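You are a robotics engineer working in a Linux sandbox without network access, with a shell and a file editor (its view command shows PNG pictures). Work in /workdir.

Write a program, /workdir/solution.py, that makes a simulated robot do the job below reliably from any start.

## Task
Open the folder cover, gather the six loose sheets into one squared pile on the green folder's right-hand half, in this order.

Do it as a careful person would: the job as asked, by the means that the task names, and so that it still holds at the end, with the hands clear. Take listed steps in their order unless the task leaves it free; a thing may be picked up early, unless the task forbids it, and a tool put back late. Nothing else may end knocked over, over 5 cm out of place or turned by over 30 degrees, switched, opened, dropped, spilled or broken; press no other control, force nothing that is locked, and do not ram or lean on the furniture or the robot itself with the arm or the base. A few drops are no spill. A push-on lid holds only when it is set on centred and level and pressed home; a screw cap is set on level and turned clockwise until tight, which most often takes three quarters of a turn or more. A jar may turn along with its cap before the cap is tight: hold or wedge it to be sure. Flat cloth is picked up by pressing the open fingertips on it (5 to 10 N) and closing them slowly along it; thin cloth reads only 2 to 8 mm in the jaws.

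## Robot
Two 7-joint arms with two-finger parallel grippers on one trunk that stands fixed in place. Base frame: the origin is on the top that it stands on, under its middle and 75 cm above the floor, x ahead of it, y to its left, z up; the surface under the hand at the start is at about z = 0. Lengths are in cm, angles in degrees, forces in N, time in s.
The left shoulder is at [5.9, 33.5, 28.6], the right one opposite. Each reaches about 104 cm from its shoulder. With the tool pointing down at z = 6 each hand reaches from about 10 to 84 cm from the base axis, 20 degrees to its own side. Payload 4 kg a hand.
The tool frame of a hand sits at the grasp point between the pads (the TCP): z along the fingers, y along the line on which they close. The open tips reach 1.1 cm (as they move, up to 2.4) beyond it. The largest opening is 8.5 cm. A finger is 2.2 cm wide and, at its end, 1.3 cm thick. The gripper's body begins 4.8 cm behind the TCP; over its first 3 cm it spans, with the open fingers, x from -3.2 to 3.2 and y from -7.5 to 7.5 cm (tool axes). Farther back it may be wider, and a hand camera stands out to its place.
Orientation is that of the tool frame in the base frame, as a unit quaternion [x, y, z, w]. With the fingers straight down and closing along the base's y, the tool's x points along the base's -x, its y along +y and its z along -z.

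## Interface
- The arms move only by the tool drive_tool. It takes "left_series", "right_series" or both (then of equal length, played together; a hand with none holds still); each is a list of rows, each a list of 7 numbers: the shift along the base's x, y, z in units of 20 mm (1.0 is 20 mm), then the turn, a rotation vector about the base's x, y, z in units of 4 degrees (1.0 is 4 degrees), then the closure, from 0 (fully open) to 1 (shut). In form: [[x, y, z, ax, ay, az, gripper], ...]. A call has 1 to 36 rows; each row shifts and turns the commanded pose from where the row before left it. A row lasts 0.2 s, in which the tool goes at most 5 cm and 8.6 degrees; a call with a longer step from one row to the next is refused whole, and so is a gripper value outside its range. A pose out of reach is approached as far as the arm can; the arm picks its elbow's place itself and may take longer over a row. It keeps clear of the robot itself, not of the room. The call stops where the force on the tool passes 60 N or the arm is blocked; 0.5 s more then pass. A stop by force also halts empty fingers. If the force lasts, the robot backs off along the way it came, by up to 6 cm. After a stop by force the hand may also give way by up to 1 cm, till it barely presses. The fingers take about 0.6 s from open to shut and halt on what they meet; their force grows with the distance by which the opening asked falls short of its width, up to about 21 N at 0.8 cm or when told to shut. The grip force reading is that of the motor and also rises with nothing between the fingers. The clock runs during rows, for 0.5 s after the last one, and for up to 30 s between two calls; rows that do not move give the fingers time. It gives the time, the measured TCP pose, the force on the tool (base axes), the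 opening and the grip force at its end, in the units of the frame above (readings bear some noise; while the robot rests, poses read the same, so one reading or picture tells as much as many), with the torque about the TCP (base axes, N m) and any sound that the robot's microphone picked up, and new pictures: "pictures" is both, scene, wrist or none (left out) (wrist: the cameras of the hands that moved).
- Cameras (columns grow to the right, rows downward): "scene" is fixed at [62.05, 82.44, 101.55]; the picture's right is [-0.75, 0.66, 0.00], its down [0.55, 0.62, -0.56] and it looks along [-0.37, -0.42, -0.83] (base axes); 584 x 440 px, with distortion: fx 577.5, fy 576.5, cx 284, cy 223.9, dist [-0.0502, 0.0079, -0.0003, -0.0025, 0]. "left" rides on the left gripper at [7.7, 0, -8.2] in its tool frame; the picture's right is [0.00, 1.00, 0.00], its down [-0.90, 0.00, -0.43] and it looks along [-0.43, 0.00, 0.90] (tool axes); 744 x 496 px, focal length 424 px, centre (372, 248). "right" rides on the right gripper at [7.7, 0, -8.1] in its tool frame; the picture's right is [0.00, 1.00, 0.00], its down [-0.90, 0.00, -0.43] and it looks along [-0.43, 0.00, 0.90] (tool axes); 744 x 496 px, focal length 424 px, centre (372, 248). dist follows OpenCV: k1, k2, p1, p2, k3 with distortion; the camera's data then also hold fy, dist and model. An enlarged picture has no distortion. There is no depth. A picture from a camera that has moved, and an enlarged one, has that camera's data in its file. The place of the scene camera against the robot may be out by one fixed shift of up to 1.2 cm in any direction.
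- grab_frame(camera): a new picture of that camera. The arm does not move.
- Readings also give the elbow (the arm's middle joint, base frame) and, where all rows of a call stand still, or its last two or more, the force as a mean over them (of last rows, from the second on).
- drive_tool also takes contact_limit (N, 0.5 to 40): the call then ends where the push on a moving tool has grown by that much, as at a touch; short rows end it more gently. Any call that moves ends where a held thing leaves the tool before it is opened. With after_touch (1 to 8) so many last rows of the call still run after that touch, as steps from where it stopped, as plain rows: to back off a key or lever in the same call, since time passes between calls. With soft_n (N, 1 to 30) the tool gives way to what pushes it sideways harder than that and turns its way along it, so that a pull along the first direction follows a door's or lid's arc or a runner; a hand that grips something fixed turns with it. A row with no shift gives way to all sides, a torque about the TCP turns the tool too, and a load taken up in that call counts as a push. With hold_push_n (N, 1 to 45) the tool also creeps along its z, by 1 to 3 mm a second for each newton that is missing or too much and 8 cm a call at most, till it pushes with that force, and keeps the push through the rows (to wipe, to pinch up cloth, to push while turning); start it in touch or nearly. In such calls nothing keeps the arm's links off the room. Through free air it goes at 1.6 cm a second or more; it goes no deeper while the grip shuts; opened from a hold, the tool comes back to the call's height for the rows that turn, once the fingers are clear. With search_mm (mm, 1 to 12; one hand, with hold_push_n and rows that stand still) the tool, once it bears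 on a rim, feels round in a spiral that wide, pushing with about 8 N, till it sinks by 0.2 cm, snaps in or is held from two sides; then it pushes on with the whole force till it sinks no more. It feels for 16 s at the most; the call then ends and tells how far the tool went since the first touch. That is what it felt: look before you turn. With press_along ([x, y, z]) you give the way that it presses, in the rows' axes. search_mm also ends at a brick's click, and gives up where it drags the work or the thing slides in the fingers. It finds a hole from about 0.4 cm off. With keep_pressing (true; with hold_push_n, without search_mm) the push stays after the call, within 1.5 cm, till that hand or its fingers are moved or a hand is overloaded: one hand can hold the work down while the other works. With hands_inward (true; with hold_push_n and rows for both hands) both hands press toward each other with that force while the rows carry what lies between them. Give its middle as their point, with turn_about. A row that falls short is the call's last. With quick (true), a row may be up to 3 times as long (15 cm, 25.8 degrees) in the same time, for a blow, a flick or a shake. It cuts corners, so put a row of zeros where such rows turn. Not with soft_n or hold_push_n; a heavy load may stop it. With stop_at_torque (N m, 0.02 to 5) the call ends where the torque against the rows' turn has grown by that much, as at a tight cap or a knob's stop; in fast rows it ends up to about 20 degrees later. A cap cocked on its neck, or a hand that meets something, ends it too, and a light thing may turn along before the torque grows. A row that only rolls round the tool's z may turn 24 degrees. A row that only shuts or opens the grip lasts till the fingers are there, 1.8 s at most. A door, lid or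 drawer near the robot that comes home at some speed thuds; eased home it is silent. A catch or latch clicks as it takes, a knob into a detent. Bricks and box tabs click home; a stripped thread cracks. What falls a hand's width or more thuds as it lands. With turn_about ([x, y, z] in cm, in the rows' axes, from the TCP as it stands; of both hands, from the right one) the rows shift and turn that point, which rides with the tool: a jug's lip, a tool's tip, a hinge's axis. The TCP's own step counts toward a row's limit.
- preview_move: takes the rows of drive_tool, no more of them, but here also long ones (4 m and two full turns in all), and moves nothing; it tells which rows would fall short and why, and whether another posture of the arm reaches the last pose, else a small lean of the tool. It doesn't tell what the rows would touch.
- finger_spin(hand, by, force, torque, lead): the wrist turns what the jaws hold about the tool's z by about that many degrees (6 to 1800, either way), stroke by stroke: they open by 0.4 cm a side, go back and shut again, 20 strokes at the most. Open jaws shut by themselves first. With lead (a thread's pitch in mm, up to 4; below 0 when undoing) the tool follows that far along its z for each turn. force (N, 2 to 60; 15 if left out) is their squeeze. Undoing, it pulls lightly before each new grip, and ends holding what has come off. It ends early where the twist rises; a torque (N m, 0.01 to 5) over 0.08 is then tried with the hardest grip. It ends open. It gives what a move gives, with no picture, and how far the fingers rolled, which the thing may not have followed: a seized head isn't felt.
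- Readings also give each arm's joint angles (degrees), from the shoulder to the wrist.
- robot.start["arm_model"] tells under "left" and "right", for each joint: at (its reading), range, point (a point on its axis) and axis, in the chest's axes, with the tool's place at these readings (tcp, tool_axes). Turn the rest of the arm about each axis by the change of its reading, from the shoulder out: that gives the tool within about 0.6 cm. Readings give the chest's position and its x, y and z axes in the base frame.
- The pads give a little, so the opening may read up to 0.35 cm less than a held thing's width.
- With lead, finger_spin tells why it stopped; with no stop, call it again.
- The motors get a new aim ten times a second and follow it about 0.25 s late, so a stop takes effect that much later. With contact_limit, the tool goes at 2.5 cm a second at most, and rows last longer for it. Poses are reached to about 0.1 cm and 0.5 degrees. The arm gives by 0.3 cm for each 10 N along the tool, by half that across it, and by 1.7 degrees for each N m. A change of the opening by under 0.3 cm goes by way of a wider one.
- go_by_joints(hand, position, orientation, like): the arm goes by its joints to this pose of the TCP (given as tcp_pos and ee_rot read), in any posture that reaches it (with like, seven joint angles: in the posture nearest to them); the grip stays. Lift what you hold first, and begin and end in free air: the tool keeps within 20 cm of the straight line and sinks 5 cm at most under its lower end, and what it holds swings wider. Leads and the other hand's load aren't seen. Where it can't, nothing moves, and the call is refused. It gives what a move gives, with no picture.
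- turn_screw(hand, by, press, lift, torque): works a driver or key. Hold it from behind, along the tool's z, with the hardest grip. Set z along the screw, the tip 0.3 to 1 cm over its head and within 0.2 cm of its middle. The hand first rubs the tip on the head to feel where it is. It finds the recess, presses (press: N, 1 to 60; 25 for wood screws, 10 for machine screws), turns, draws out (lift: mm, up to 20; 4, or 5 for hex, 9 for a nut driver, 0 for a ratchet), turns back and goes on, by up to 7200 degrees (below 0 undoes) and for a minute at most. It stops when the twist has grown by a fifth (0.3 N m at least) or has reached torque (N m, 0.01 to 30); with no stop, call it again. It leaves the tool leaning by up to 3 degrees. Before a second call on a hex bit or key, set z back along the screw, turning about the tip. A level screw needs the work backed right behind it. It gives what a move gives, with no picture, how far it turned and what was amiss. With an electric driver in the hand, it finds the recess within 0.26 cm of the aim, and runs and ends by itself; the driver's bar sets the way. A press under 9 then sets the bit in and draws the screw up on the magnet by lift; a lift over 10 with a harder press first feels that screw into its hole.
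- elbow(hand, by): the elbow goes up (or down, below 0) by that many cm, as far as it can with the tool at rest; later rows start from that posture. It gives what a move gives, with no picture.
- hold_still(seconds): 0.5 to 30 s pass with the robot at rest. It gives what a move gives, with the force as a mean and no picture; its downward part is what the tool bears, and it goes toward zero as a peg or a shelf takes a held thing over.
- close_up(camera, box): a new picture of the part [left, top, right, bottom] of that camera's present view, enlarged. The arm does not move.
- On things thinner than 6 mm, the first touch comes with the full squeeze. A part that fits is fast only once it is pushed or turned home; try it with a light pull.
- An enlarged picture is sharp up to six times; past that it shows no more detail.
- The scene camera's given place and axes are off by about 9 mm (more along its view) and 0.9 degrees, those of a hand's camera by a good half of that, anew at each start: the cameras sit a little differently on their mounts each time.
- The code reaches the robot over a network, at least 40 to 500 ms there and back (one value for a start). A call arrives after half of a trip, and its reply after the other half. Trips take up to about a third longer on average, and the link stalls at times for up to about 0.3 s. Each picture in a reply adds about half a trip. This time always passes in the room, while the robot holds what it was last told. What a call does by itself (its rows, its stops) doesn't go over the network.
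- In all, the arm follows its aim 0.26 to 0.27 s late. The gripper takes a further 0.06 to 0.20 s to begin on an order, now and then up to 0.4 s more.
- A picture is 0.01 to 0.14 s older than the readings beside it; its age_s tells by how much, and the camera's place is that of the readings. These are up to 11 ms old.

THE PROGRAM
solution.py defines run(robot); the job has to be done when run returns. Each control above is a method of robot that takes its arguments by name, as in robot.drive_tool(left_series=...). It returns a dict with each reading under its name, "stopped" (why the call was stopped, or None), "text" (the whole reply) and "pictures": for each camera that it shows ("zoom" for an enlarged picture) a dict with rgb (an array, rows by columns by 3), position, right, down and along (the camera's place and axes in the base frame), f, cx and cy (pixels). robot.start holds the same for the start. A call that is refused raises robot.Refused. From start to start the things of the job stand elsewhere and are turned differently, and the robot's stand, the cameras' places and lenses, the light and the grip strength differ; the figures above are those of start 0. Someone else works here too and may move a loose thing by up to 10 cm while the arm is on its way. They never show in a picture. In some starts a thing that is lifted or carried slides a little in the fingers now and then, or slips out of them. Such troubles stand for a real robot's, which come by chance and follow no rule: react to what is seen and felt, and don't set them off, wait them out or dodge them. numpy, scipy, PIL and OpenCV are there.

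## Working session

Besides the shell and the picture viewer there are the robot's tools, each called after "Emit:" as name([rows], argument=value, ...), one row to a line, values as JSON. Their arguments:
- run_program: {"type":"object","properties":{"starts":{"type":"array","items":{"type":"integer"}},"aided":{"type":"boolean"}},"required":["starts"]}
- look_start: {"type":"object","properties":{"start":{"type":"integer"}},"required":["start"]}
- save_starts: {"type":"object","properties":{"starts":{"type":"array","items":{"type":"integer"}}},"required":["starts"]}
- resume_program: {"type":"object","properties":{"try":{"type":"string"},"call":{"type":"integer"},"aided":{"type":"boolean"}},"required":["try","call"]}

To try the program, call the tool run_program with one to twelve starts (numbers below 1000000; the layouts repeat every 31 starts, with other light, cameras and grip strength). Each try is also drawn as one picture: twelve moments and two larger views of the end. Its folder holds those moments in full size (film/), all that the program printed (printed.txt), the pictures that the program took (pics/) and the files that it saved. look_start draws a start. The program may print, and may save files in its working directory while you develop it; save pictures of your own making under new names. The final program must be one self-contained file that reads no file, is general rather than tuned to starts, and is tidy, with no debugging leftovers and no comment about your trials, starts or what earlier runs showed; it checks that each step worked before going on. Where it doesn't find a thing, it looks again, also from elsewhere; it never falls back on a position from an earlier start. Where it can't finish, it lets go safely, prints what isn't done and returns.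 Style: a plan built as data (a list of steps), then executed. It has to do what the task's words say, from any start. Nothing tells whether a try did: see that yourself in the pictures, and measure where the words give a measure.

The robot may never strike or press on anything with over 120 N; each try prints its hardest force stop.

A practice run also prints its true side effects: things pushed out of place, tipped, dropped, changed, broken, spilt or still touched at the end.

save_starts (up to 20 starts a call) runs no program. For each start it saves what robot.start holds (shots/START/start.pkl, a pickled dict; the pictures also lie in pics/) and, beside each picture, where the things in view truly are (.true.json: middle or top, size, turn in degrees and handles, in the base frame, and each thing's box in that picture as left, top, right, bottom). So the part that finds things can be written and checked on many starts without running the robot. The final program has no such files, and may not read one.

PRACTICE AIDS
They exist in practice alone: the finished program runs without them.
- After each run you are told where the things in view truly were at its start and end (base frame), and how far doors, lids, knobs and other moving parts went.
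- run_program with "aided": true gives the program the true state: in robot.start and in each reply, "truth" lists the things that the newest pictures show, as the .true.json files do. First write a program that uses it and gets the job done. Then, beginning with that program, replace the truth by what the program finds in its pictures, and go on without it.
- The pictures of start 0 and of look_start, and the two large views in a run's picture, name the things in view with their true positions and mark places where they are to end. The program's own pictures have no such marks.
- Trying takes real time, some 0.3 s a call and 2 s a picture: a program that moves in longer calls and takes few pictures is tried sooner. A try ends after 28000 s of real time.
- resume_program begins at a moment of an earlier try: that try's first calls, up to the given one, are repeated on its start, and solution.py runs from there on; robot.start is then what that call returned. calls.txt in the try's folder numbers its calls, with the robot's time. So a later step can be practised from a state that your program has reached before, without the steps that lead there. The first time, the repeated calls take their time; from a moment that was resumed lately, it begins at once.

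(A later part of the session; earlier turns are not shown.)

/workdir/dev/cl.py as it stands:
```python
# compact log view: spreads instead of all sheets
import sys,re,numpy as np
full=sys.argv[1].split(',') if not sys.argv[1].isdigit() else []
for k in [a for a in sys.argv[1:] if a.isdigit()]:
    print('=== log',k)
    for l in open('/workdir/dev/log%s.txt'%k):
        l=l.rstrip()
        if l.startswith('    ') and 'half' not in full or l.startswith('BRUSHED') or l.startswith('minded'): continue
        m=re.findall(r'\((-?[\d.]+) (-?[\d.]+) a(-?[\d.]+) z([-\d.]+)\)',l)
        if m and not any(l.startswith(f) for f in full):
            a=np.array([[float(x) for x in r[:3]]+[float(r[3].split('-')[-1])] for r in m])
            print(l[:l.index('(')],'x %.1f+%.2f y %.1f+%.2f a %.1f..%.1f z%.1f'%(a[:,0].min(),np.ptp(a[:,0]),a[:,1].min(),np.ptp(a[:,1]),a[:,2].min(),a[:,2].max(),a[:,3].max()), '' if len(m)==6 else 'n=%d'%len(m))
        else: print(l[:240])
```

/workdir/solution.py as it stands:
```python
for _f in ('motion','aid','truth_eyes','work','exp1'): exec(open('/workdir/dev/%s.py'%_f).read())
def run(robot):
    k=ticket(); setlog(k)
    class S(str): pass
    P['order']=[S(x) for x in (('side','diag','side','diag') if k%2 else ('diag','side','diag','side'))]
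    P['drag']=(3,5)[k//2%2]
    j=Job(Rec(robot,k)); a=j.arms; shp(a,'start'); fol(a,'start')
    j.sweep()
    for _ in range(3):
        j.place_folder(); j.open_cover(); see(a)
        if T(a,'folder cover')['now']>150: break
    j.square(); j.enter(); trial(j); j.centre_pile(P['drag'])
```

```bash
cd /workdir && for k in 4 8 5; do python dev/cl.py $k | grep -v -E '^(closed|stroke|steered|start|drawn|pressed|in |up |70|  back|  again|CATCH  )' | cut -c1-130; done; python dev/cl.py 0 | head -50 | cut -c1-200;  python dev/cl.py 9 | head -30 | cut -c1-200
```

```text
=== log 4
open t153 cover 180.0 base [33.5, 39.1] -100.0 0 FL [0.1 0.  0.7] FR [ 0.6 -0.3 -0.4]
free t292  x 35.4+0.15 y 5.0+0.00 a -0.2..0.2 z0.3 
arched t316 F [33.5, 39.1] -100.0  x 7.4+0.06 y -33.3+0.04 a 10.0..10.3 z2.1 
near t320 F [33.5, 39.1] -100.0  x 7.5+0.03 y -26.4+0.10 a 9.8..10.2 z2.9 
entered t323 F [33.5, 39.1] -100.0  x 6.8+0.04 y -21.6+0.11 a 9.8..10.2 z2.8 
flat t326 F [33.5, 39.1] -100.0  x 6.6+0.04 y -21.3+0.10 a 9.8..10.0 z0.8 
CATCH diag k[12.2 -0.5] y-7 d[0.8 0.4 0.4 0.3 0.3 0.3] z1.5
TRIAL diag catches 1 worst 0.8 end k[15.2 -6.8] y-1 d[0.1 0.1 0.1 0.  0.1 0.1] z0.8
  out k[10.5  7.2] y-10 d[0.1 0.1 0.1 0.  0.1 0.1] z0.8
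TRIAL side catches 0 worst 0.1 end k[17.3 -5.6] y3 d[0.1 0.1 0.1 0.  0.1 0.1] z0.5
  out k[12.5  8. ] y-7 d[0.1 0.1 0.1 0.1 0.1 0.1] z1.1
CATCH diag k[12.4  6.8] y-7 d[0.8 0.3 0.1 0.1 0.2 0.3] z2.3
TRIAL diag catches 1 worst 0.8 end k[16.9 -5.9] y2 d[0.1 0.1 0.1 0.  0.1 0.1] z0.5
  out k[12.4  8. ] y-7 d[0.1 0.1 0.1 0.1 0.1 0.1] z1.1
CATCH side k[16.8  5. ] y-8 d[29.7  0.6  0.6  0.5  0.4  0.4] z1.6
TRIAL side catches 1 worst 29.7 end k[17.1 -6. ] y2 d[0.2 0.2 0.2 0.1 0.2 0.2] z0.5
released t460 F [37.4, 22.7] -88.0  x -1.2+0.05 y -5.7+0.10 a -2.6..-2.2 z0.5 
dragged t478 F [37.5, 22.7] -87.0  x -0.1+0.02 y 0.0+0.08 a -1.0..-0.6 z0.5 
=== log 8
open t138 cover 180.0 base [33.3, 38.5] -104.0 0 FL [-0.1 -1.2  0.6] FR [-0.4 -0.6  0. ]
free t268  x 36.0+0.20 y 5.6+0.05 a -0.6..0.0 z0.3 
arched t290 F [33.3, 38.5] -104.0  x 10.1+0.00 y -31.5+0.02 a 13.8..14.2 z2.0 
near t293 F [33.3, 38.5] -104.0  x 8.5+0.03 y -27.0+0.15 a 13.8..14.2 z2.9 
entered t296 F [33.3, 38.5] -104.0  x 7.3+0.02 y -22.2+0.15 a 13.8..14.0 z2.9 
flat t300 F [33.3, 38.5] -104.0  x 7.1+0.03 y -21.9+0.10 a 13.7..14.0 z0.8 
CATCH diag k[14.3 -5.2] y-3 d[29.4  0.5  0.5  0.4  0.4  0.4] z1.5
TRIAL diag catches 2 worst 29.4 end k[14.  -7.1] y-3 d[0.4 0.2 0.2 0.2 0.2 0.1] z0.9
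  out k[9.4 7.2] y-16 d[0.3 0.2 0.1 0.1 0.1 0.1] z0.7
CATCH side k[15.3  0. ] y-13 d[29.7  0.4  0.4  0.4  0.4  0.4] z1.9
CATCH side k[15.4 -1.7] y-10 d[29.7  0.6  0.6  0.6  0.6  0.6] z2.0
CATCH side k[14.9 -5.2] y-5 d[29.7  0.7  0.7  0.7  0.7  0.7] z2.2
TRIAL side catches 5 worst 29.7 end k[14.9 -6.8] y-2 d[0.4 0.3 0.2 0.2 0.2 0.2] z0.8
  out k[9.8 7.2] y-16 d[0.3 0.2 0.2 0.2 0.2 0.2] z0.8
CATCH diag k[11.9 -0.2] y-10 d[29.7  0.4  0.5  0.4  0.4  0.4] z1.6
CATCH diag k[13.3 -5.1] y-5 d[29.7  1.   1.   1.   1.   1. ] z2.7
TRIAL diag catches 4 worst 29.7 end k[12.4 -7.4] y-6 d[0.2 0.1 0.2 0.2 0.2 0.2] z0.9
  out k[7.7 7.3] y-19 d[0.2 0.1 0.2 0.2 0.2 0.2] z0.8
CATCH side k[12.8 -5.6] y-9 d[29.7  0.7  0.6  0.6  0.6  0.6] z2.0
TRIAL side catches 1 worst 29.7 end k[12.4 -7.6] y-7 d[0.3 0.1 0.2 0.2 0.2 0.2] z0.9
released t446 F [33.4, 21.9] -96.0  x 2.2+0.03 y -6.3+0.08 a 5.6..6.0 z1.4 
dragged t463 F [33.4, 21.9] -96.0  x -0.1+0.09 y -0.1+0.11 a 0.3..0.6 z2.2 
=== log 5
open t160 cover 179.0 base [32.9, 42.9] -104.0 0 FL [ 1.3 -1.   0.7] FR [ 0.  -0.8  0.3]
free t299  x 36.2+0.00 y 9.4+0.30 a -0.6..0.3 z0.3 
arched t322 F [32.9, 42.9] -104.0  x 10.7+0.06 y -31.7+0.25 a 13.4..14.2 z2.2 
near t325 F [32.9, 42.9] -104.0  x 8.4+0.05 y -26.8+0.25 a 13.7..14.2 z3.0 
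entered t328 F [33.1, 44.9] -101.0  x 6.2+0.05 y -24.4+0.23 a 10.0..10.6 z2.9 
flat t332 F [33.2, 45.1] -101.0  x 6.1+0.08 y -24.5+0.20 a 10.2..10.8 z0.3 
CATCH side k[11.5  8.5] y-11 d[1.9 1.9 0.6 0.6 0.7 0.7] z4.8
TRIAL side catches 1 worst 1.9 end k[16.5 -6.2] y2 d[0.1 0.  0.  0.1 0.1 0.1] z0.5
  out k[13.  10.6] y-7 d[0.1 0.1 0.1 0.1 0.  0.1] z0.3
CATCH diag k[13.   9.5] y-7 d[0.8 0.8 0.8 0.8 0.9 0.8] z3.1
TRIAL diag catches 3 worst 0.9 end k[16.7 -5.9] y3 d[0.2 0.1 0.1 0.1 0.1 0.1] z1.1
  out k[13.1 10.6] y-7 d[0.2 0.2 0.2 0.2 0.1 0.1] z1.0
TRIAL side catches 0 worst 0.4 end k[16.9 -5.9] y3 d[0.1 0.1 0.1 0.1 0.1 0.1] z1.0
  out k[13.2 10.5] y-7 d[0.2 0.1 0.2 0.1 0.1 0.1] z1.0
CATCH diag k[15.6 -0.6] y0 d[29.7  0.2  0.3  0.2  0.2  0.1] z1.3
TRIAL diag catches 1 worst 29.7 end k[16.9 -5.9] y3 d[0.2 0.1 0.1 0.1 0.1 0.1] z1.0
released t482 F [35.4, 25.4] -87.0  x -1.1+0.03 y -5.5+0.23 a -3.8..-3.3 z1.0 
dragged t500 F [35.4, 25.4] -87.0  x -0.2+0.03 y -0.0+0.25 a -0.2..0.4 z1.0 
=== log 0
start t0  x 37.9+10.30 y -24.7+36.20 a -7.0..12.0 z0.2 
start t0 cover -0.3 base [32.1, 37.8] 149.0 0 FL [-0.3  0.1 -0.2] FR [-0.1  0.7 -0.5]
drawn in t15  x 33.4+11.30 y -13.8+25.32 a -7.2..9.7 z0.2 
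pressed t42  x 31.4+12.42 y -1.9+12.95 a -7.1..14.0 z0.3 
steered by 0 t57 cover -0.3 base [30.4, 49.5] 143.0 0 FL [0.5 0.1 1.1] FR [-0.5  0.3  0.6]
closed 90/2.5 t76  x 29.9+12.37 y 3.2+3.55 a -4.8..10.7 z0.7 
steered by 123 t110 cover -0.3 base [33.2, 38.6] -102.0 0 FL [ 0.2  0.3 -0.3] FR [0.5 0.1 0.1]
in t137 cover -0.3 base [33.5, 39.4] -104.0 0 FL [0.4 0.5 4.1] FR [-1.  -4.   2.7]
up t140 cover 1.8 base [33.5, 39.5] -104.0 0 FL [-0.4  2.4  5. ] FR [-1.5 -5.3 -0.6]
70 t156 cover 67.8 base [33.6, 39.7] -105.0 0 FL [ 0.9 -0.2  0.6] FR [-0.3 -0.2 -0.4]
open t172 cover 180.0 base [33.0, 38.4] -105.0 0 FL [0.4 0.2 0.4] FR [-0.2 -0.3  0.4]
STOP stopped in row 6 (left hand): the force on the tool passed its limit at 60 N (the readings are from after the stop); the commanded pose is now the mea [] {'left': array([  68.8,   10.2,    5.3, -
closed 0/1.8 t196  x 35.0+10.77 y 5.5+7.05 a 6.5..21.8 z1.0 
closed 90/2.5 t222  x 36.6+10.83 y 3.1+3.58 a 2.2..19.9 z1.0 
stroke 90/12 t232  x 35.5+11.12 y 3.8+1.90 a -4.8..11.1 z0.8 
stroke 90/5 t242  x 35.5+10.95 y 4.4+0.71 a -3.5..3.6 z1.1 
stroke 90/1 t252  x 35.6+10.92 y 4.2+0.49 a -2.7..-0.1 z2.6 
STOP stopped in row 6 (left hand): the force on the tool passed its limit at 60 N (the readings are from after the stop); the commanded pose is now the mea [] {'left': array([  64.5,    4.1,    5.5, -
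closed 0/-0.6 t281  x 36.4+9.72 y 4.1+0.58 a -0.4..2.7 z0.9 
closed 90/1.0 t305  x 36.4+9.78 y 4.4+0.45 a -0.8..2.3 z0.8 
stroke 90/0 t315  x 34.6+9.58 y 4.5+0.58 a 1.0..2.0 z4.1 
free t318  x 34.5+9.57 y 4.5+0.35 a -0.4..1.7 z1.0 
arched t342 F [27.4, 31.9] -114.0  x 19.0+8.58 y -21.3+3.60 a 23.2..25.5 z0.9 
near t348 F [21.4, 33.8] -122.0  x 17.8+14.71 y -26.1+10.75 a 31.6..34.7 z0.7 
entered t352 F [19.7, 35.7] -123.0  x 18.0+16.59 y -21.8+7.49 a 32.5..34.6 z0.9 
flat t356 F [19.7, 35.7] -123.0  x 16.8+17.83 y -22.6+8.54 a 33.6..36.2 z1.0 
CATCH diag k[-8.3 10.2] y-35 d[0.  0.1 0.1 0.1 1.3 1.2] z0.8
  back k[-8.2 12.8] y-35 d[0.  0.1 0.1 0.  1.2 1.2] z0.8
  again k[-8.6 10.5] y-36 d[0.  0.1 0.  0.  1.2 1.2] z0.8
CATCH diag k[-8.9  9.5] y-36 d[0.  0.1 0.1 0.1 2.1 2.1] z0.7
  back k[-8.8 12. ] y-36 d[0.  0.1 0.  0.  2.  2. ] z0.7
  again k[-9.6  9.8] y-38 d[0.  0.1 0.  0.  2.  2. ] z0.7
CATCH diag k[-9.3  8.8] y-37 d[0.  0.1 0.1 0.1 2.6 2.5] z0.7
  back k[-11.  10.] y-37 d[0.  0.1 0.1 0.  2.5 2.5] z0.7
  again k[-9.1  8.8] y-37 d[0.  0.1 0.1 0.1 2.6 2.6] z0.7
CATCH diag k[-8.   7.6] y-35 d[1.1 1.1 1.1 1.1 4.  4. ] z0.6
  back k[-9.8  8.8] y-35 d[1.1 1.1 1.1 1.1 4.  3.9] z0.6
  again k[-7.5  7.8] y-34 d[1.1 1.1 1.1 1.1 4.  4. ] z0.6
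CATCH diag k[-6.5  6.5] y-32 d[1.4 1.4 1.4 1.3 4.3 4.5] z2.0
  back k[-8.2  7.6] y-32 d[1.4 1.4 1.4 1.3 4.3 4.6] z0.6
  again k[-6.4  6.5] y-32 d[1.4 1.4 1.4 1.3 4.3 4.6] z1.9
TRIAL diag catches 5 worst 4.5 end k[-2.2 -2.7] y-23 d[1.6 1.6 1.6 1.6 3.3 3. ] z0.9
  out k[-18.2  22.1] y-52 d[31.7 31.9 32.  31.8 33.1  6.2] z0.6
CATCH side k[ 3.9 13. ] y-29 d[31.7 31.9 32.  31.8 33.3 33.6] z0.5
  back k[ 3.9 13. ] y-29 d[31.7 31.9 32.  31.8 33.3 33.6] z0.5
  again k[ 3.9 12.8] y-29 d[31.7 31.9 32.  31.8 33.2 33.5] z0.5
STOP stopped in row 3 (right hand): the force on the tool passed its limit at 60 N (the readings are from after the stop); the commanded pose is now the me [] {'left': array([  36.8,   27.1,    1. , -
TRIAL side catches 1 worst 33.6 end k[ 0.6 11.9] y-32 d[32.7 32.7 32.8 32.6 33.  33.3] z0.6
  out k[-15.4  22.7] y-29 d[32.7 32.7 32.8 32.6 32.9 33.3] z0.6
=== log 9
start t0  x 32.9+10.30 y -24.7+36.20 a -7.0..12.0 z0.2 
start t0 cover -0.3 base [31.1, 38.2] 96.0 0 FL [ 1.  -1.   0.7] FR [ 0.4  1.6 -0.5]
drawn in t31  x 32.6+10.35 y -13.8+29.10 a -7.2..12.7 z0.2 
pressed t46  x 31.8+11.15 y -1.7+13.30 a -7.1..13.8 z0.3 
steered by 0 t59 cover -0.3 base [31.1, 43.8] 96.0 0 FL [ 0.6 -0.5  0.8] FR [ 0.9 -0.6  0.2]
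closed 90/2.5 t73  x 28.8+12.40 y 2.1+5.45 a -0.2..11.9 z0.4 
steered by 170 t110 cover -0.3 base [33.1, 38.8] -104.0 0 FL [-1.1  0.6 -1. ] FR [-0.1  0.5  0.1]
in t137 cover -0.3 base [33.6, 39.7] -106.0 0 FL [-0.1  1.2  4.3] FR [-2.2 -4.7  3.1]
up t139 cover 1.6 base [33.6, 39.8] -106.0 0 FL [0.  3.1 3.6] FR [-1.5 -4.5 -0.7]
70 t154 cover 67.7 base [33.7, 40.1] -107.0 0 FL [ 0.1 -0.2  0.3] FR [-0.1 -0.8  0.1]
STOP stopped in row 17 (left hand): the force on the tool passed its limit at 63 N (the readings are from after the stop); the commanded pose is now the me [] {'left': array([  36.9,   56.6,   13.2, -
open t169 cover 180.0 base [31.8, 38.5] -104.0 0 FL [-4.2  6.2 -2.8] FR [0.3 0.1 1. ]
STOP stopped in row 4 (left hand): the force on the tool passed its limit at 87 N (the readings are from after the stop); the commanded pose is now the mea [] {'left': array([  40.7,   50.6,   14.8, -
STOP stopped in row 4 (left hand): the force on the tool passed its limit at 67 N (the readings are from after the stop); the commanded pose is now the mea [] {'left': array([  46.9,   45.1,   17.5, -
STOP stopped in row 8 (left hand): the force on the tool passed its limit at 68 N (the readings are from after the stop); the commanded pose is now the mea [] {'left': array([  46.8,   44.8,   17.8, -
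closed 0/1.8 t182  x 28.8+12.40 y 2.1+5.45 a -0.2..11.9 z0.4 
STOP stopped in row 3 (left hand): the force on the tool passed its limit at 70 N (the readings are from after the stop); the commanded pose is now the mea [] {'left': array([  43.9,   41.4,   18.6, -
STOP stopped in row 3 (left hand): the force on the tool passed its limit at 60 N (the readings are from after the stop); the commanded pose is now the mea [] {'left': array([  41.3,   38.4,   16.5, -
STOP stopped in row 12 (left hand): the force on the tool passed its limit at 72 N (the readings are from after the stop); the commanded pose is now the me [] {'left': array([  37.9,   34.2,   15.7, -
closed 90/2.5 t203  x 28.8+12.40 y 2.1+5.45 a -0.2..11.9 z0.4 
STOP stopped in row 4 (left hand): the force on the tool passed its limit at 88 N (the readings are from after the stop); the commanded pose is now the mea [] {'left': array([  35. ,   29.2,   15.6, -
STOP stopped in row 4 (left hand): the force on the tool passed its limit at 74 N (the readings are from after the stop); the commanded pose is now the mea [] {'left': array([  33.9,   29.3,   11. , -
SHORT  ['left hand out of reach, approached as far as the arm can: row 1 (row 1: joint 4 at its end (1 is at the shoulder); short by 0.0 cm and 0.0 degrees)'] {'left': array([  33. ,   29.4,   10.9, -
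stroke 90/12 t212  x 28.8+12.40 y 2.1+5.45 a -0.2..11.9 z0.4 
SHORT  ['left hand out of reach, approached as far as the arm can: row 1 (row 1: joint 4 at its end (1 is at the shoulder); short by 0.0 cm and 0.0 degrees)'] {'left': array([  34. ,   29.6,   10.8, -
SHORT  ['left hand out of reach, approached as far as the arm can: row 1 (row 1: joint 4 at its end (1 is at the shoulder); short by 2.7 cm and 0.0 degrees)'] {'left': array([  34. ,   29.5,   10.8, -
SHORT  ['left hand out of reach, approached as far as the arm can: row 1 (row 1: joint 4 at its end (1 is at the shoulder); short by 0.2 cm and 0.0 degrees)'] {'left': array([  32. ,   29.4,   11. , -
stroke 90/5 t220  x 28.8+12.40 y 2.1+5.45 a -0.2..11.9 z0.4 
SHORT  ['left hand out of reach, approached as far as the arm can: row 2 (row 2: joint 4 at its end (1 is at the shoulder); short by 3.9 cm and 0.0 degrees)'] {'left': array([  33.1,   29.4,   10.8, -Exception ignored on flushing sys.stdout:
BrokenPipeError: [Errno 32] Broken pipe
```

```bash
cd /workdir && ls -lt dev | head -70; ls runs | tr '\n' ' '; ls runs/010_*/ 
```

```text
total 26456
-rw-r--r-- 1 agent agent    10151 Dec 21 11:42 log0.txt
-rw-r--r-- 1 agent agent    18558 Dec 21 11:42 joints0.txt
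-rw-r--r-- 1 agent agent     8515 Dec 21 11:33 log8.txt
-rw-r--r-- 1 agent agent    14930 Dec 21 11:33 joints8.txt
-rw-r--r-- 1 agent agent     8052 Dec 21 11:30 log1.txt
-rw-r--r-- 1 agent agent    15730 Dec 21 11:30 joints1.txt
-rw-r--r-- 1 agent agent     7442 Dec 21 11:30 log6.txt
-rw-r--r-- 1 agent agent    14446 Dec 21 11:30 joints6.txt
-rw-r--r-- 1 agent agent     6746 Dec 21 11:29 log3.txt
-rw-r--r-- 1 agent agent    13484 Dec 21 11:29 joints3.txt
-rw-r--r-- 1 agent agent     8711 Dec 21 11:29 log2.txt
-rw-r--r-- 1 agent agent    15626 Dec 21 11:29 joints2.txt
-rw-r--r-- 1 agent agent     7180 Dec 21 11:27 log7.txt
-rw-r--r-- 1 agent agent    14115 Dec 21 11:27 joints7.txt
-rw-r--r-- 1 agent agent     7240 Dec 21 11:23 log5.txt
-rw-r--r-- 1 agent agent    14316 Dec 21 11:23 joints5.txt
-rw-r--r-- 1 agent agent     6778 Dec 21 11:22 log4.txt
-rw-r--r-- 1 agent agent    13684 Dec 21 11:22 joints4.txt
-rw-r--r-- 1 agent agent    15550 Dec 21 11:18 log9.txt
-rw-r--r-- 1 agent agent    12655 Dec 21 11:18 joints9.txt
-rw-r--r-- 1 agent agent       10 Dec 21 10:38 counter
-rw-r--r-- 1 agent agent     8264 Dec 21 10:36 motion.py
-rw-r--r-- 1 agent agent     5436 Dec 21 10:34 fake.py
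-rw-r--r-- 1 agent agent     2886 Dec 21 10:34 exp1.py
-rw-r--r-- 1 agent agent    13544 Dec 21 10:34 work.py
-rw-r--r-- 1 agent agent    13027 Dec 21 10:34 work_v3.py
-rw-r--r-- 1 agent agent  2015391 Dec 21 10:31 v.png
-rw-r--r-- 1 agent agent      869 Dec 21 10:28 cl.py
-rw-r--r-- 1 agent agent     2192 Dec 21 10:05 check.py
-rw-r--r-- 1 agent agent      849 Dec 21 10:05 truth_eyes.py
-rw-r--r-- 1 agent agent     2986 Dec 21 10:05 aid.py
-rw-r--r-- 1 agent agent     7125 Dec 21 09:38 motion_v2.py
-rw-r--r-- 1 agent agent    12236 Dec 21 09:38 work_v2.py
-rw-r--r-- 1 agent agent     5959 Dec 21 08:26 motion_v1.py
-rw-r--r-- 1 agent agent    11350 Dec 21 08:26 work_v1.py
-rw-r--r-- 1 agent agent     2672 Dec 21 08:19 kin.py
-rw-r--r-- 1 agent agent     6825 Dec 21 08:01 skills.py
-rw-r--r-- 1 agent agent    13898 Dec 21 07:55 lib1.py
-rw-r--r-- 1 agent agent 15507036 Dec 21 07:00 rep.pkl
-rw-r--r-- 1 agent agent   936718 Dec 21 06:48 v2.png
-rw-r--r-- 1 agent agent     2396 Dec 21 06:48 plan.py
-rwxr-xr-x 1 agent agent      234 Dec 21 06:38 lg.sh
-rw-r--r-- 1 agent agent     2945 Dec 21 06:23 lib0.py
-rw-r--r-- 1 agent agent      694 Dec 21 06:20 mont.py
-rw-r--r-- 1 agent agent  4184501 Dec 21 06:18 m1.png
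-rw-r--r-- 1 agent agent  3995370 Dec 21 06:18 m0.png
-rw-r--r-- 1 agent agent     1069 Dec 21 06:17 tab.py
002_start1 004_start0 005_start0 006_start0 007_start0 007_start31 007_start62 007_start93 008_start0 008_start124 008_start31 008_start62 008_start93 009_start0 009_start31 009_start62 009_start93 010_start0 010_start27 010_start31 010_start62 011_start0 011_start28 011_start9 012_start0 012_start9 013_start27 013_start28 013_start9 014_start0 014_start13 014_start25 014_start27 014_start9 015_start10 015_start27 015_start28 015_start9 016_start27 017_start27 018_start27 018_start9 019_start120 019_start27 019_start58 019_start89 020_start0 020_start120 020_start27 020_start58 020_start89 020_start9 021_start0 021_start1 021_start13 021_start2 021_start28 021_start9 022_start0 022_start124 022_start25 022_start31 022_start56 022_start62 022_start93 023_start0 024_start0 024_start1 024_start2 024_start25 024_start3 024_start4 025_start0 025_start1 025_start13 025_start25 025_start28 025_start3 025_start4 025_start6 026_start0 026_start1 026_start10 026_start15 026_start2 026_start25 026_start28 026_start3 026_start6 026_start9 runs/010_start0/:
calls.txt
film
film.png
pics
printed.txt
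solution.py

runs/010_start27/:
calls.txt
film
film.png
pics
printed.txt
solution.py

runs/010_start31/:
calls.txt
film
film.png
pics
printed.txt
solution.py

runs/010_start62/:
calls.txt
film
film.png
pics
printed.txt
solution.py
```

```bash
cd /workdir && for r in 002_start1 004_start0 005_start0 006_start0 007_start0 008_start0; do echo "#### $r"; cat runs/$r/solution.py | cut -c1-220 | head -40; done
```

```text
#### 002_start1
#### 004_start0
exec(open('/workdir/dev/lib0.py').read())
def run(robot):
    b=Bot(robot)
    print(robot.start.keys()); print(robot.start.get('arm_model')); print(type(robot.start['truth']), str(robot.start['truth'])[:600])
    b.go('left',[18,60,30],down(0)); b.show('left'); print(b.last['text'])
    o=robot.grab_frame(camera='left'); print(o.keys(), o['text'])
    b.go('left',[18,66,12],down(-26)); b.show('left'); b.pic('left')
    b.go('left',[10,68,6],down(-26)); b.show('left'); b.pic('left')
    b.go('left',[30,55,8],down(-26)); b.show('left'); b.pic('left')
    b.go('left',[30,55,15],down(64)); b.show('left'); b.pic('left')
    b.go('left',[30,55,15],down(154)); b.show('left'); b.pic('left')
    b.go('right',[35,8,20],down(0)); b.show('right'); b.pic('right')
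    o=robot.close_up(camera='right',box=[250,100,490,260]); print({k:v for k,v in o['pictures']['zoom'].items() if k!='rgb'}, o['pictures']['zoom']['rgb'].shape)
    b.go('right',[45,8,8],down(0)); b.show('right'); b.pic('right')
    o=robot.close_up(camera='scene',box=[270,250,470,400])
#### 005_start0
exec(open('/workdir/dev/lib0.py').read())
def run(robot):
    b=Bot(robot)
    C=[5.5,52.5,0.4]
    b.go('left',[20,65,25],down(-26))
    b.go('left',[8,58,6],down(-26)); b.show('left'); p=b.pic('left'); zoom_at(robot,'left',p,C,4)
    b.go('left',[10,62,8],down(-116,-35)); b.show('left'); 
    b.go('left',[8,58,3.5],down(-116,-35)); b.show('left'); p=b.pic('left'); zoom_at(robot,'left',p,C,4)
    b.go('left',[10,62,10],down(-116,0));
    b.go('left',[8,70,10],down(-26,-40));
    b.go('left',[7,66,3.5],down(-26,-40)); b.show('left'); p=b.pic('left'); zoom_at(robot,'left',p,[11.7,65.8,0.3],6)
    b.go('left',[7,55,3.5],down(-26,-40)); b.show('left'); p=b.pic('left'); zoom_at(robot,'left',p,C,4)
#### 006_start0
exec(open('/workdir/dev/lib0.py').read())
def run(robot):
    b=Bot(robot); h='left'
    b.go('right',[30,-5,50],None)
    b.go(h,[36,24,12],down(0))
    b.go(h,[36,24,2.2],down(0)); b.show(h)
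    b.go(h,[36,24,0.5],None,n=6,contact_limit=3); b.show(h,'touch')
    for g in (0,.25,.5,.75,1.0):
        g0=b.grip[h]
        b.play(h,[[0,0,0,0,0,0,g0+(g-g0)*(i+1)/5] for i in range(5)],hold_push_n=6); b.grip[h]=g; b.show(h,'pinch %.2f'%g); b.pic('left'); sheets(b.truth)
    print(b.last['text'])
    b.go(h,b.pos(h)+[0,0,3],None,n=5); b.show(h); b.pic('left');
    b.go(h,b.pos(h)+[0,0,12],None,n=10); b.show(h); b.pic('left'); b.pic('scene'); sheets(b.truth)
#### 007_start0
exec(open('/workdir/dev/lib1.py').read())
def park(b): b.go('right',p=[25,-10,52])
def expA(b,robot):
    h='left'; park(b)
    b.go(h,p=[25,24,25],yaw=-180); b.go(h,p=[25.5,2.3,8],yaw=2.5); b.go(h,z=2); b.show(h)
    b.touch(h,0.5); b.show(h,'touch')
    b.path(h,[dict(n=1),dict(g=1,n=12)],hold_push_n=4); b.show(h,'pinched'); b.pic('scene'); sheets(b.truth); b.pic(h)
    b.go(h,d=[0,0,12],n=8); b.show(h); b.pic('scene'); sheets(b.truth); b.pic(h)
    b.go(h,p=[28,40,20],yaw=-200,raw=1); b.go(h,p=[28.3,71.6,14],yaw=-116,raw=1);b.pic('scene'); sheets(b.truth)
    b.go(h,z=3.3,n=10); b.show(h); b.pic('scene'); sheets(b.truth); b.pic(h)
    b.go(h,g=0,z=2.3,n=10); b.show(h); b.pic(h); b.go(h,z=25); b.pic('scene'); sheets(b.truth); b.pic(h)
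    robot.hold_still(seconds=2); b.pic('scene'); sheets(b.truth); print([t for t in b.truth if t['name'].startswith('sheet')])
def expB(b,robot):
    h='left'; park(b)
    # drag top sheet by its single-layer end
    b.go(h,p=[25,24,25],yaw=-180); b.go(h,p=[25.5,2.3,8],yaw=-177.5); b.go(h,z=2); b.touch(h,0.5)
    b.path(h,[dict(n=1),dict(d=[-6,0,0],n=8)],hold_push_n=3); b.show(h,'drag top'); b.go(h,z=6); b.pic('scene'); sheets(b.truth)
    # drag bottom sheet out
    b.go(h,p=[48,39,6],yaw=-80); b.go(h,z=2); b.touch(h,0.5)
    b.path(h,[dict(n=1),dict(d=[0,5,0],n=8)],hold_push_n=3); b.show(h,'drag bottom'); b.go(h,z=6); b.pic('scene'); sheets(b.truth)
    # light drag on several layers
    b.go(h,p=[42,24,6],yaw=-180); b.go(h,z=2); b.touch(h,0.5,lim=1)
    b.path(h,[dict(n=1),dict(d=[-4,0,0],n=8)],hold_push_n=1); b.show(h,'drag multi'); b.go(h,z=6); b.pic('scene'); sheets(b.truth)
def expC(b,robot):
    h='left'
    n=U(154); E=np.array([11.7,65.8])
    # finger on the outer side; closing direction along n
    p=E+n*(1.0-4.27)
    b.go(h,p=[*p,10],yaw=-116); b.go(h,z=2.5); b.touch(h,0.3); b.show(h,'touch cover'); b.pic(h)
    b.go(h,z=4); p=E+n*(1.0+2.2)
    b.go(h,p=[*p,4],g=1,n=4); b.touch(h,1.5); b.show(h,'touch table'); z0=b.pos(h)[2]
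    b.go(h,z=z0+0.22); b.show(h); b.pic(h)
    for k in range(4):
        b.go(h,d=[*(-n*0.6),0],n=3); b.show(h); b.pic(h); folder(b.truth)
    for k in range(4):
        b.go(h,d=[*(-n*0.3),1],n=3); b.show(h); b.pic(h); folder(b.truth)
def expD(b,robot):
    h='left'; park(b)
    # push edges with closed fingertips
    b.go(h,p=[25,24,25],yaw=-180,g=1); b.go(h,p=[19,2.3,8],yaw=-177.5); b.go(h,z=3.2); b.touch(h,1.5); b.show(h)
#### 008_start0
exec(open('/workdir/dev/lib1.py').read())
def geom(b,robot):
    h='left'; park(b)
    b.go(h,p=[20,15,20],yaw=-180)
    for t in (0,5,10,20,30,45,60,70):
        b.path(h,[toe([17,14,2.5],-90,t,0)]); b.touch(h,b.c[h][2]-3.5,lim=1.5,n=10); b.path(h,[dict(n=3)])
        P=b.pos(h)+b.rot(h).apply([0,b.last['left_opening']/2,1.05]); print('tilt',t,'toe z %.2f'%P[2],b.force(h),b.last['left_opening'],b.last['left_elbow'])
        b.go(h,d=[0,0,2])
    b.go(h,z=20,roll=0); b.go(h,p=[35,20,20],yaw=-90,g=0)
    b.go('right',p=[35,2,22],yaw=-270); b.go('right',p=[35,6,20],lean=-45); p=b.pic('right')
    zoom_at(robot,'right',p,[39.5,20,20],5)
def cover(b,robot):
    h='left'; n=U(154); E=np.array([11.7,65.8])
    b.path(h,[toe([*(E+n*1.0),10],154,8,0)]); b.path(h,[toe([*(E+n*1.0),1],154,8,0)]); b.touch(h,b.c[h][2]-1.5,lim=1.5); b.show(h,'touch')
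    b.go(h,d=[0,0,0.05]); b.pic(h)
    b.go(h,d=[*(-n*1.2),0],n=6); b.show(h); b.pic(h); folder(b.truth)
    P=b.pos(h)+b.rot(h).apply([0,8.53/2,1.05]); print(P)
    for k in range(1,7):
        a=np.radians(k*2.5)
        b.path(h,[toe(P+[*(-n*(24*(1-np.cos(a))+0.15*k)),24*np.sin(a)],154,8+k*5,0,n=3)]); b.show(h); b.pic(h); folder(b.truth)
def arch(b,robot,gs=(0.5,0.7)):
    h='left'; park(b)
    b.go(h,p=[25,24,25],yaw=-180)
    drag(b,h,[25.5,2.3],-177.5,[-8,-0.35])
    for g in gs:
        b.pic('scene'); sheets(b.truth,'before')
        c=[sheetpose(t) for t in b.truth if t['name'].startswith('sheet')][-1]
        b.go(h,p=[*c[0],5],yaw=c[1],g=0); b.go(h,z=1.8); b.touch(h,0.5,n=3)
        b.path(h,[dict(n=1),dict(g=0.35,n=6)],hold_push_n=2); b.show(h,'arched')
        b.go(h,g=g,d=[0,0,0.6],n=5); b.pic(h); b.go(h,d=[0,0,10],n=8); b.show(h); b.pic('scene'); sheets(b.truth,'lifted'); b.pic(h)
        b.go(h,z=3.0,n=8); b.go(h,g=0,z=2,n=8); b.go(h,z=15); b.pic(h); b.pic('scene'); sheets(b.truth,'after %.2f'%g)
def scoop(b,robot):
    h='left'; park(b); n=U(182.5); E=np.array([23.05,2.15])
    b.go(h,p=[25,24,25],yaw=-180)
    b.path(h,[toe([*(E+n*1.0),6],182.5,2,0,-1)]); b.path(h,[toe([*(E+n*1.0),1],182.5,2,0,-1)]); b.touch(h,b.c[h][2]-1.5,lim=1.5); b.show(h,'touch')
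    b.path(h,[dict(n=1),dict(d=[*(-n*1.5),0],n=6)],hold_push_n=1.5); b.show(h); b.pic(h); sheets(b.truth)
    P=b.pos(h)+b.rot(h).apply([0,-8.53/2,1.05]); print(P)
    for k in range(1,6):
        b.path(h,[toe(P+[*(-n*(0.4*k)),0.4*k],182.5,2+k*8,0,-1,n=3)]); b.show(h); b.pic(h); sheets(b.truth)
def jmode(b,robot):cat: runs/002_start1/solution.py: No such file or directory
```

```bash
cd /workdir && sed -n 40,80p runs/008_start0/solution.py | cut -c1-200; for r in 006_start0 007_start0 007_start31 007_start62 007_start93 008_start0 008_start31 008_start62 008_start93 008_start124; do echo "#### $r"; cat runs/$r/printed.txt | cut -c1-200 | head -14; done
```

```text
def jmode(b,robot):
    h='left'; park(b); n=U(182.5); E=np.array([23.05,2.15])
    b.go(h,p=[25,24,25],yaw=-180)
    b.path(h,[toe([*(E+n*0.5),6],182.5,0,0,-1)]); b.path(h,[toe([*(E+n*0.5),1],182.5,0,0,-1)]); b.touch(h,b.c[h][2]-1.5,lim=1.5); b.show(h,'touch')
    for g in (0.08,0.16,0.3,0.45):
        b.path(h,[dict(n=1),dict(g=g,n=3)],hold_push_n=4); b.show(h); b.pic(h); sheets(b.truth)
    P=b.pos(h)+b.rot(h).apply([0,-gap(g)/2,tipz(g)]); print(P)
    for k in range(1,4):
        b.path(h,[toe(P+[*(-n*(0.6*k)),0.5*k],182.5,k*15,g,-1,n=3)]); b.show(h); b.pic(h); sheets(b.truth)
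def run(robot):
    b=Bot(robot); k=begin()
    [geom,cover,arch,scoop,jmode][k](b,robot)
#### 006_start0
 left t 9.9 p [35.93, 24.24, 2.49] q [0.0, 1.0, 0.0, 0.0] F [-0.5, 0.8, 0.9] T [-0.01, 0.03, -0.01] open 8.53 gf 0.1 stop None
touch left t 11.8 p [35.93, 24.13, 1.17] q [-0.001, 1.0, 0.0, 0.0] F [-0.3, -0.1, 0.1] T [-0.03, 0.01, 0.01] open 8.53 gf 0.0 stop stopped in row 6 (left hand): the force on the tool changed by as muc
pinch 0.00 left t 13.5 p [35.91, 24.1, 1.16] q [-0.001, 1.0, 0.0, 0.0] F [-0.4, 0.2, 6.4] T [0.04, 0.01, -0.03] open 8.57 gf 0.1 stop None
     [42.8, 31.5, 0.0] [[59.2, 23.6, 0.0], [55.7, 44.3, 0.0], [26.4, 39.4, 0.0], [29.9, 18.7, 0.0]] 0.1
     [46.6, 16.7, 0.0] [[63.3, 9.5, 0.0], [59.0, 30.0, 0.0], [29.9, 23.9, 0.1], [34.3, 3.3, 0.0]] 0.1
     [47.9, -4.7, 0.0] [[63.9, 3.9, 0.0], [34.5, 7.5, 0.1], [31.9, -13.3, 0.1], [61.4, -17.0, 0.0]] 0.1
     [48.2, 5.4, 0.1] [[63.5, -4.5, 0.1], [62.6, 16.5, 0.1], [32.9, 15.2, 0.1], [33.8, -5.8, 0.1]] 0.1
     [38.0, 23.5, 0.1] [[53.2, 13.5, 0.2], [52.5, 34.5, 0.1], [22.8, 33.5, 0.0], [23.6, 12.5, 0.0]] 0.2
     [37.9, 2.8, 0.1] [[53.2, -7.1, 0.1], [52.3, 13.9, 0.2], [22.6, 12.6, 0.0], [23.5, -8.4, 0.0]] 0.2
pinch 0.25 left t 16.4 p [36.04, 24.03, 1.89] q [0.002, 1.0, -0.002, 0.0] F [0.4, -0.4, 9.2] T [0.05, -0.06, -0.01] open 6.51 gf 2.3 stop None
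     [42.9, 30.7, 0.4] [[59.2, 22.8, 1.1], [55.7, 43.4, 0.1], [26.4, 38.2, 0.0], [29.9, 19.9, 0.0]] 2.6
     [46.4, 16.9, 0.5] [[62.8, 9.0, 0.3], [59.0, 29.7, 0.5], [30.0, 24.1, 2.0], [33.5, 4.4, 0.0]] 2.5
     [47.3, -4.3, 0.0] [[63.5, 3.9, 0.0], [34.1, 8.2, 0.1], [31.1, -12.6, 0.1], [60.5, -16.8, 0.0]] 0.1
     [47.8, 5.8, 0.1] [[62.9, -4.4, 0.1], [62.4, 16.6, 0.8], [32.8, 15.9, 0.1], [33.2, -5.0, 0.1]] 0.8
#### 007_start0
exp 0 Mon Dec 21 06:29:18 2026
     (42.80 31.50 a9.5 21.0x29.7 z0.1) (46.60 16.68 a12.0 21.0x29.6 z0.1) (47.90 -4.70 a-7.0 20.9x29.7 z0.1) (48.20 5.38 a2.4 21.0x29.7 z0.1) (38.00 23.50 a1.9 21.0x29.7 z0.2) (37.90 2.80 a2.5 20.9x29
 l t 14.0 p [25.4, 2.44, 2.42] cmd [25.5, 2.3, 2.0, -357.5, -0.11, -0.11, 0.0] F [-0.8, 0.5, 0.5] open 8.53 gf 0.0 el [26.48, 16.16, 61.49] stop  wall 4570
touch l t 15.7 p [25.5, 2.13, 1.2] cmd [25.5, 2.13, 1.2, -357.5, -0.11, -0.11, 0.0] F [0.4, -0.2, 0.4] open 8.53 gf 0.0 el [26.36, 15.3, 60.73] stop stopped in row 5 (left hand): the force on the tool
pinched l t 21.0 p [25.63, 2.09, 2.64] cmd [25.63, 2.09, 2.64, -357.5, -0.11, -0.11, 1.0] F [0.13, 0.24, 7.17] open 0.45 gf 11.0 el [26.17, 16.38, 61.45] stop  wall 4599
     (42.80 31.40 a9.5 21.0x29.7 z0.1) (46.58 16.62 a12.0 21.0x29.7 z0.1) (47.88 -4.80 a-7.0 21.0x29.7 z0.1) (48.15 5.28 a2.6 21.0x29.7 z0.2) (37.80 23.40 a0.8 21.0x29.7 z0.2) (35.58 4.88 a14.3 16.3x2
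 l t 24.0 p [25.58, 2.21, 14.39] cmd [25.63, 2.09, 14.64, -357.5, -0.11, -0.11, 1.0] F [0.2, -1.1, 0.3] open 0.2 gf 18.5 el [21.79, 25.04, 66.57] stop  wall 4623
     (42.80 31.40 a9.5 21.0x29.7 z0.1) (46.58 16.62 a12.0 21.0x29.7 z0.1) (47.88 -4.80 a-7.0 21.0x29.7 z0.1) (48.15 5.28 a2.6 21.0x29.7 z0.2) (37.85 23.45 a0.6 21.0x29.7 z0.2) (31.95 2.88 a2.5 16.0x17
     (42.80 31.40 a9.5 21.0x29.7 z0.1) (46.58 16.62 a12.0 21.0x29.7 z0.1) (47.88 -4.80 a-7.0 21.0x29.7 z0.1) (48.15 5.28 a2.6 21.0x29.7 z0.2) (37.85 23.45 a0.6 21.0x29.7 z0.2) (25.30 65.20 a71.2 14.5x
 l t 35.2 p [28.27, 71.77, 3.24] cmd [28.3, 71.6, 3.3, -116.0, -0.11, -0.11, 1.0] F [0.8, -0.8, 2.8] open 0.2 gf 18.4 el [25.17, 53.88, 59.5] stop  wall 4672
     (42.80 31.40 a9.5 21.0x29.7 z0.1) (46.58 16.62 a12.0 21.0x29.7 z0.1) (47.88 -4.80 a-7.0 21.0x29.7 z0.1) (48.15 5.28 a2.6 21.0x29.7 z0.2) (37.85 23.45 a0.6 21.0x29.7 z0.2) (25.60 62.53 a71.2 16.0x
 l t 38.6 p [28.35, 71.56, 2.47] cmd [28.3, 71.6, 2.3, -116.0, -0.11, -0.11, 0.0] F [0.9, 0.3, 0.7] open 8.52 gf 0.0 el [25.31, 54.14, 59.25] stop  wall 4682
     (42.80 31.40 a9.5 21.0x29.7 z0.1) (46.58 16.62 a12.0 21.0x29.7 z0.1) (47.88 -4.80 a-7.0 21.0x29.7 z0.1) (48.15 5.28 a2.6 21.0x29.7 z0.2) (37.85 23.45 a0.6 21.0x29.7 z0.2) (26.15 60.68 a66.3 17.9x
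     (42.80 31.40 a9.5 21.0x29.7 z0.1) (46.58 16.62 a12.0 21.0x29.7 z0.1) (47.88 -4.80 a-7.0 21.0x29.7 z0.1) (48.15 5.28 a2.6 21.0x29.7 z0.2) (37.85 23.45 a0.6 21.0x29.7 z0.2) (26.15 60.68 a66.3 17.9x
#### 007_start31
exp 3 Mon Dec 21 06:29:20 2026
     (42.80 31.50 a9.5 21.0x29.7 z0.1) (46.60 16.70 a12.1 21.1x29.7 z0.1) (47.90 -4.70 a-7.0 20.9x29.7 z0.1) (48.20 5.40 a2.5 20.9x29.7 z0.1) (38.00 23.50 a1.9 21.0x29.7 z0.2) (37.90 2.80 a2.5 20.9x29
 l t 13.6 p [18.96, 2.42, 2.38] cmd [18.96, 2.42, 2.38, -177.5, 0.0, -0.0, 1.0] F [0.0, 0.1, 0.5] open 0.02 gf 29.7 el [23.25, 14.45, 62.19] stop stopped in row 5 (left hand): the force on the tool ch
push l t 16.9 p [24.99, 2.26, 2.48] cmd [24.99, 2.26, 2.48, -177.5, 0.0, -0.0, 1.0] F [-1.9, -0.8, 3.7] open 0.02 gf 29.8 el [27.15, 16.82, 61.03] stop  wall 4582
     (42.80 31.50 a9.5 21.0x29.7 z0.1) (46.65 16.70 a12.3 21.0x29.7 z0.1) (48.20 -4.70 a-6.4 21.0x29.7 z0.1) (48.38 5.43 a3.2 21.0x29.7 z0.1) (38.02 23.45 a2.3 20.9x29.7 z0.2) (40.95 2.65 a1.7 21.0x29
     (42.80 31.50 a9.5 21.0x29.7 z0.1) (46.65 16.70 a12.3 21.0x29.7 z0.1) (48.20 -4.70 a-6.4 21.0x29.7 z0.1) (48.38 5.40 a3.1 21.0x29.7 z0.1) (38.02 23.45 a2.3 20.9x29.7 z0.2) (40.90 2.67 a1.4 21.0x29
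 l t 25.3 p [44.19, 45.87, 2.34] cmd [44.19, 45.87, 2.34, -80.0, 0.0, -0.0, 1.0] F [-0.3, -0.3, 1.6] open 0.02 gf 29.7 el [29.57, 45.75, 61.21] stop stopped in row 5 (left hand): the force on the tool
push l t 28.6 p [45.04, 40.01, 2.4] cmd [45.04, 40.01, 2.4, -80.0, 0.0, -0.0, 1.0] F [0.5, 3.1, 3.3] open 0.02 gf 30.0 el [31.04, 41.27, 61.41] stop  wall 4601
     (42.65 27.85 a6.2 21.0x29.7 z0.1) (46.65 16.70 a12.3 21.0x29.7 z0.1) (48.20 -4.70 a-6.4 21.0x29.7 z0.1) (48.38 5.43 a3.2 21.0x29.7 z0.1) (38.00 23.43 a2.4 21.0x29.7 z0.2) (40.93 2.65 a1.5 20.9x29
Mon Dec 21 06:30:05 2026
#### 007_start62
exp 2 Mon Dec 21 06:29:20 2026
     (42.80 31.50 a9.5 21.0x29.7 z0.1) (46.60 16.68 a12.0 21.0x29.6 z0.1) (47.90 -4.70 a-7.0 20.9x29.7 z0.1) (48.20 5.38 a2.4 21.0x29.7 z0.1) (38.00 23.50 a1.9 21.0x29.7 z0.2) (37.90 2.80 a2.5 20.9x29
touch cover l t 6.2 p [14.54, 64.24, 1.52] cmd [14.54, 64.24, 1.52, -116.0, 0.11, -0.0, 0.0] F [-0.5, 0.8, 1.1] open 8.5 gf 0.0 el [10.9, 57.13, 62.94] stop stopped in row 5 (left hand): the force on 
touch table l t 10.2 p [9.15, 67.3, 2.41] cmd [9.15, 67.3, 2.41, -116.0, 0.11, -0.0, 1.0] F [0.3, 0.6, 0.7] open 0.0 gf 27.2 el [5.56, 56.86, 62.99] stop stopped in row 6 (left hand): the force on the
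 l t 10.9 p [9.04, 67.2, 2.64] cmd [9.15, 67.3, 2.63, -116.0, 0.11, -0.0, 1.0] F [-0.4, 0.6, 0.2] open 0.0 gf 27.0 el [5.44, 56.93, 63.09] stop  wall 4572
 l t 12.2 p [9.72, 67.12, 2.6] cmd [9.69, 67.04, 2.63, -116.0, 0.11, -0.0, 1.0] F [1.1, -0.7, 0.2] open 0.0 gf 26.8 el [5.66, 56.92, 62.94] stop  wall 4574
     cover -0.3 [33.3, 55.2, 0.3] [[11.7, 65.8, 0.4]] base [22.3, 60.6, 0.3] 154.0 0
 l t 13.5 p [10.07, 66.7, 2.64] cmd [10.23, 66.77, 2.63, -116.0, 0.11, -0.0, 1.0] F [-0.2, -0.3, 0.0] open 0.0 gf 27.5 el [6.36, 56.85, 63.1] stop  wall 4576
     cover -0.3 [33.3, 55.2, 0.3] [[11.7, 65.8, 0.4]] base [22.3, 60.6, 0.3] 154.0 0
 l t 14.7 p [10.71, 66.44, 2.66] cmd [10.77, 66.51, 2.63, -116.0, 0.11, -0.0, 1.0] F [-1.7, 0.5, 1.9] open 0.0 gf 26.8 el [7.36, 56.63, 63.09] stop  wall 4579
     cover -0.3 [33.5, 55.1, 0.3] [[11.9, 65.8, 0.4]] base [22.5, 60.5, 0.3] 154.0 0
 l t 16.0 p [11.48, 66.32, 2.85] cmd [11.31, 66.25, 2.63, -116.0, 0.11, -0.0, 1.0] F [-1.5, 0.8, 5.0] open 0.0 gf 27.0 el [7.35, 56.68, 63.55] stop  wall 4581
     cover -0.3 [34.0, 54.9, 0.3] [[12.4, 65.7, 0.4]] base [23.0, 60.4, 0.3] 154.0 0
 l t 17.3 p [11.56, 66.08, 3.36] cmd [11.58, 66.12, 3.63, -116.0, 0.11, -0.0, 1.0] F [0.3, -0.1, -0.2] open 0.0 gf 27.0 el [7.05, 56.03, 63.88] stop  wall 4584
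#### 007_start93
exp 1 Mon Dec 21 06:29:19 2026
     (42.80 31.50 a9.5 21.0x29.7 z0.1) (46.60 16.68 a12.0 21.0x29.6 z0.1) (47.90 -4.70 a-7.0 20.9x29.7 z0.1) (48.20 5.38 a2.4 21.0x29.7 z0.1) (38.00 23.50 a1.9 21.0x29.7 z0.2) (37.90 2.80 a2.5 20.9x29
drag top l t 16.6 p [19.69, 2.37, 1.12] cmd [19.69, 2.37, 1.12, -177.5, 0.0, -0.0, 0.0] F [1.3, 0.4, 3.2] open 8.53 gf 0.2 el [24.01, 13.6, 61.22] stop  wall 4583
     (42.80 31.50 a9.5 21.0x29.7 z0.1) (46.60 16.68 a12.0 21.0x29.6 z0.1) (47.90 -4.70 a-7.0 20.9x29.7 z0.1) (48.20 5.38 a2.4 21.0x29.7 z0.1) (38.00 23.50 a1.9 21.0x29.7 z0.2) (31.90 2.65 a2.1 21.0x29
drag bottom l t 27.4 p [47.99, 44.05, 1.12] cmd [47.99, 44.05, 1.12, -80.0, 0.0, -0.0, 0.0] F [1.5, -0.2, 3.3] open 8.53 gf 0.7 el [32.1, 45.0, 59.11] stop  wall 4601
     (43.25 36.18 a10.6 20.7x29.2 z1.8) (46.62 16.68 a12.0 21.0x29.7 z0.1) (47.90 -4.70 a-7.0 20.9x29.7 z0.1) (48.20 5.38 a2.4 21.0x29.7 z0.1) (37.80 24.07 a0.9 21.0x29.7 z0.5) (31.90 2.67 a2.0 21.0x2
drag multi l t 37.7 p [37.91, 24.02, 1.14] cmd [37.91, 24.02, 1.14, -180.0, 0.0, -0.0, 0.0] F [0.9, 0.2, 1.0] open 8.53 gf 0.1 el [32.91, 35.94, 60.91] stop  wall 4622
     (42.38 34.77 a0.1 20.8x29.3 z1.9) (42.88 17.00 a15.6 21.0x29.7 z0.1) (45.80 -4.20 a-2.5 20.9x29.7 z0.1) (45.30 5.90 a7.0 20.9x29.7 z0.1) (33.95 24.10 a0.0 21.0x29.7 z0.3) (29.25 1.90 a6.6 20.9x29
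Mon Dec 21 06:30:29 2026
#### 008_start0
exp 0
#### 008_start31
exp 3
#### 008_start62
exp 4
#### 008_start93
exp 2
#### 008_start124
exp 1
```

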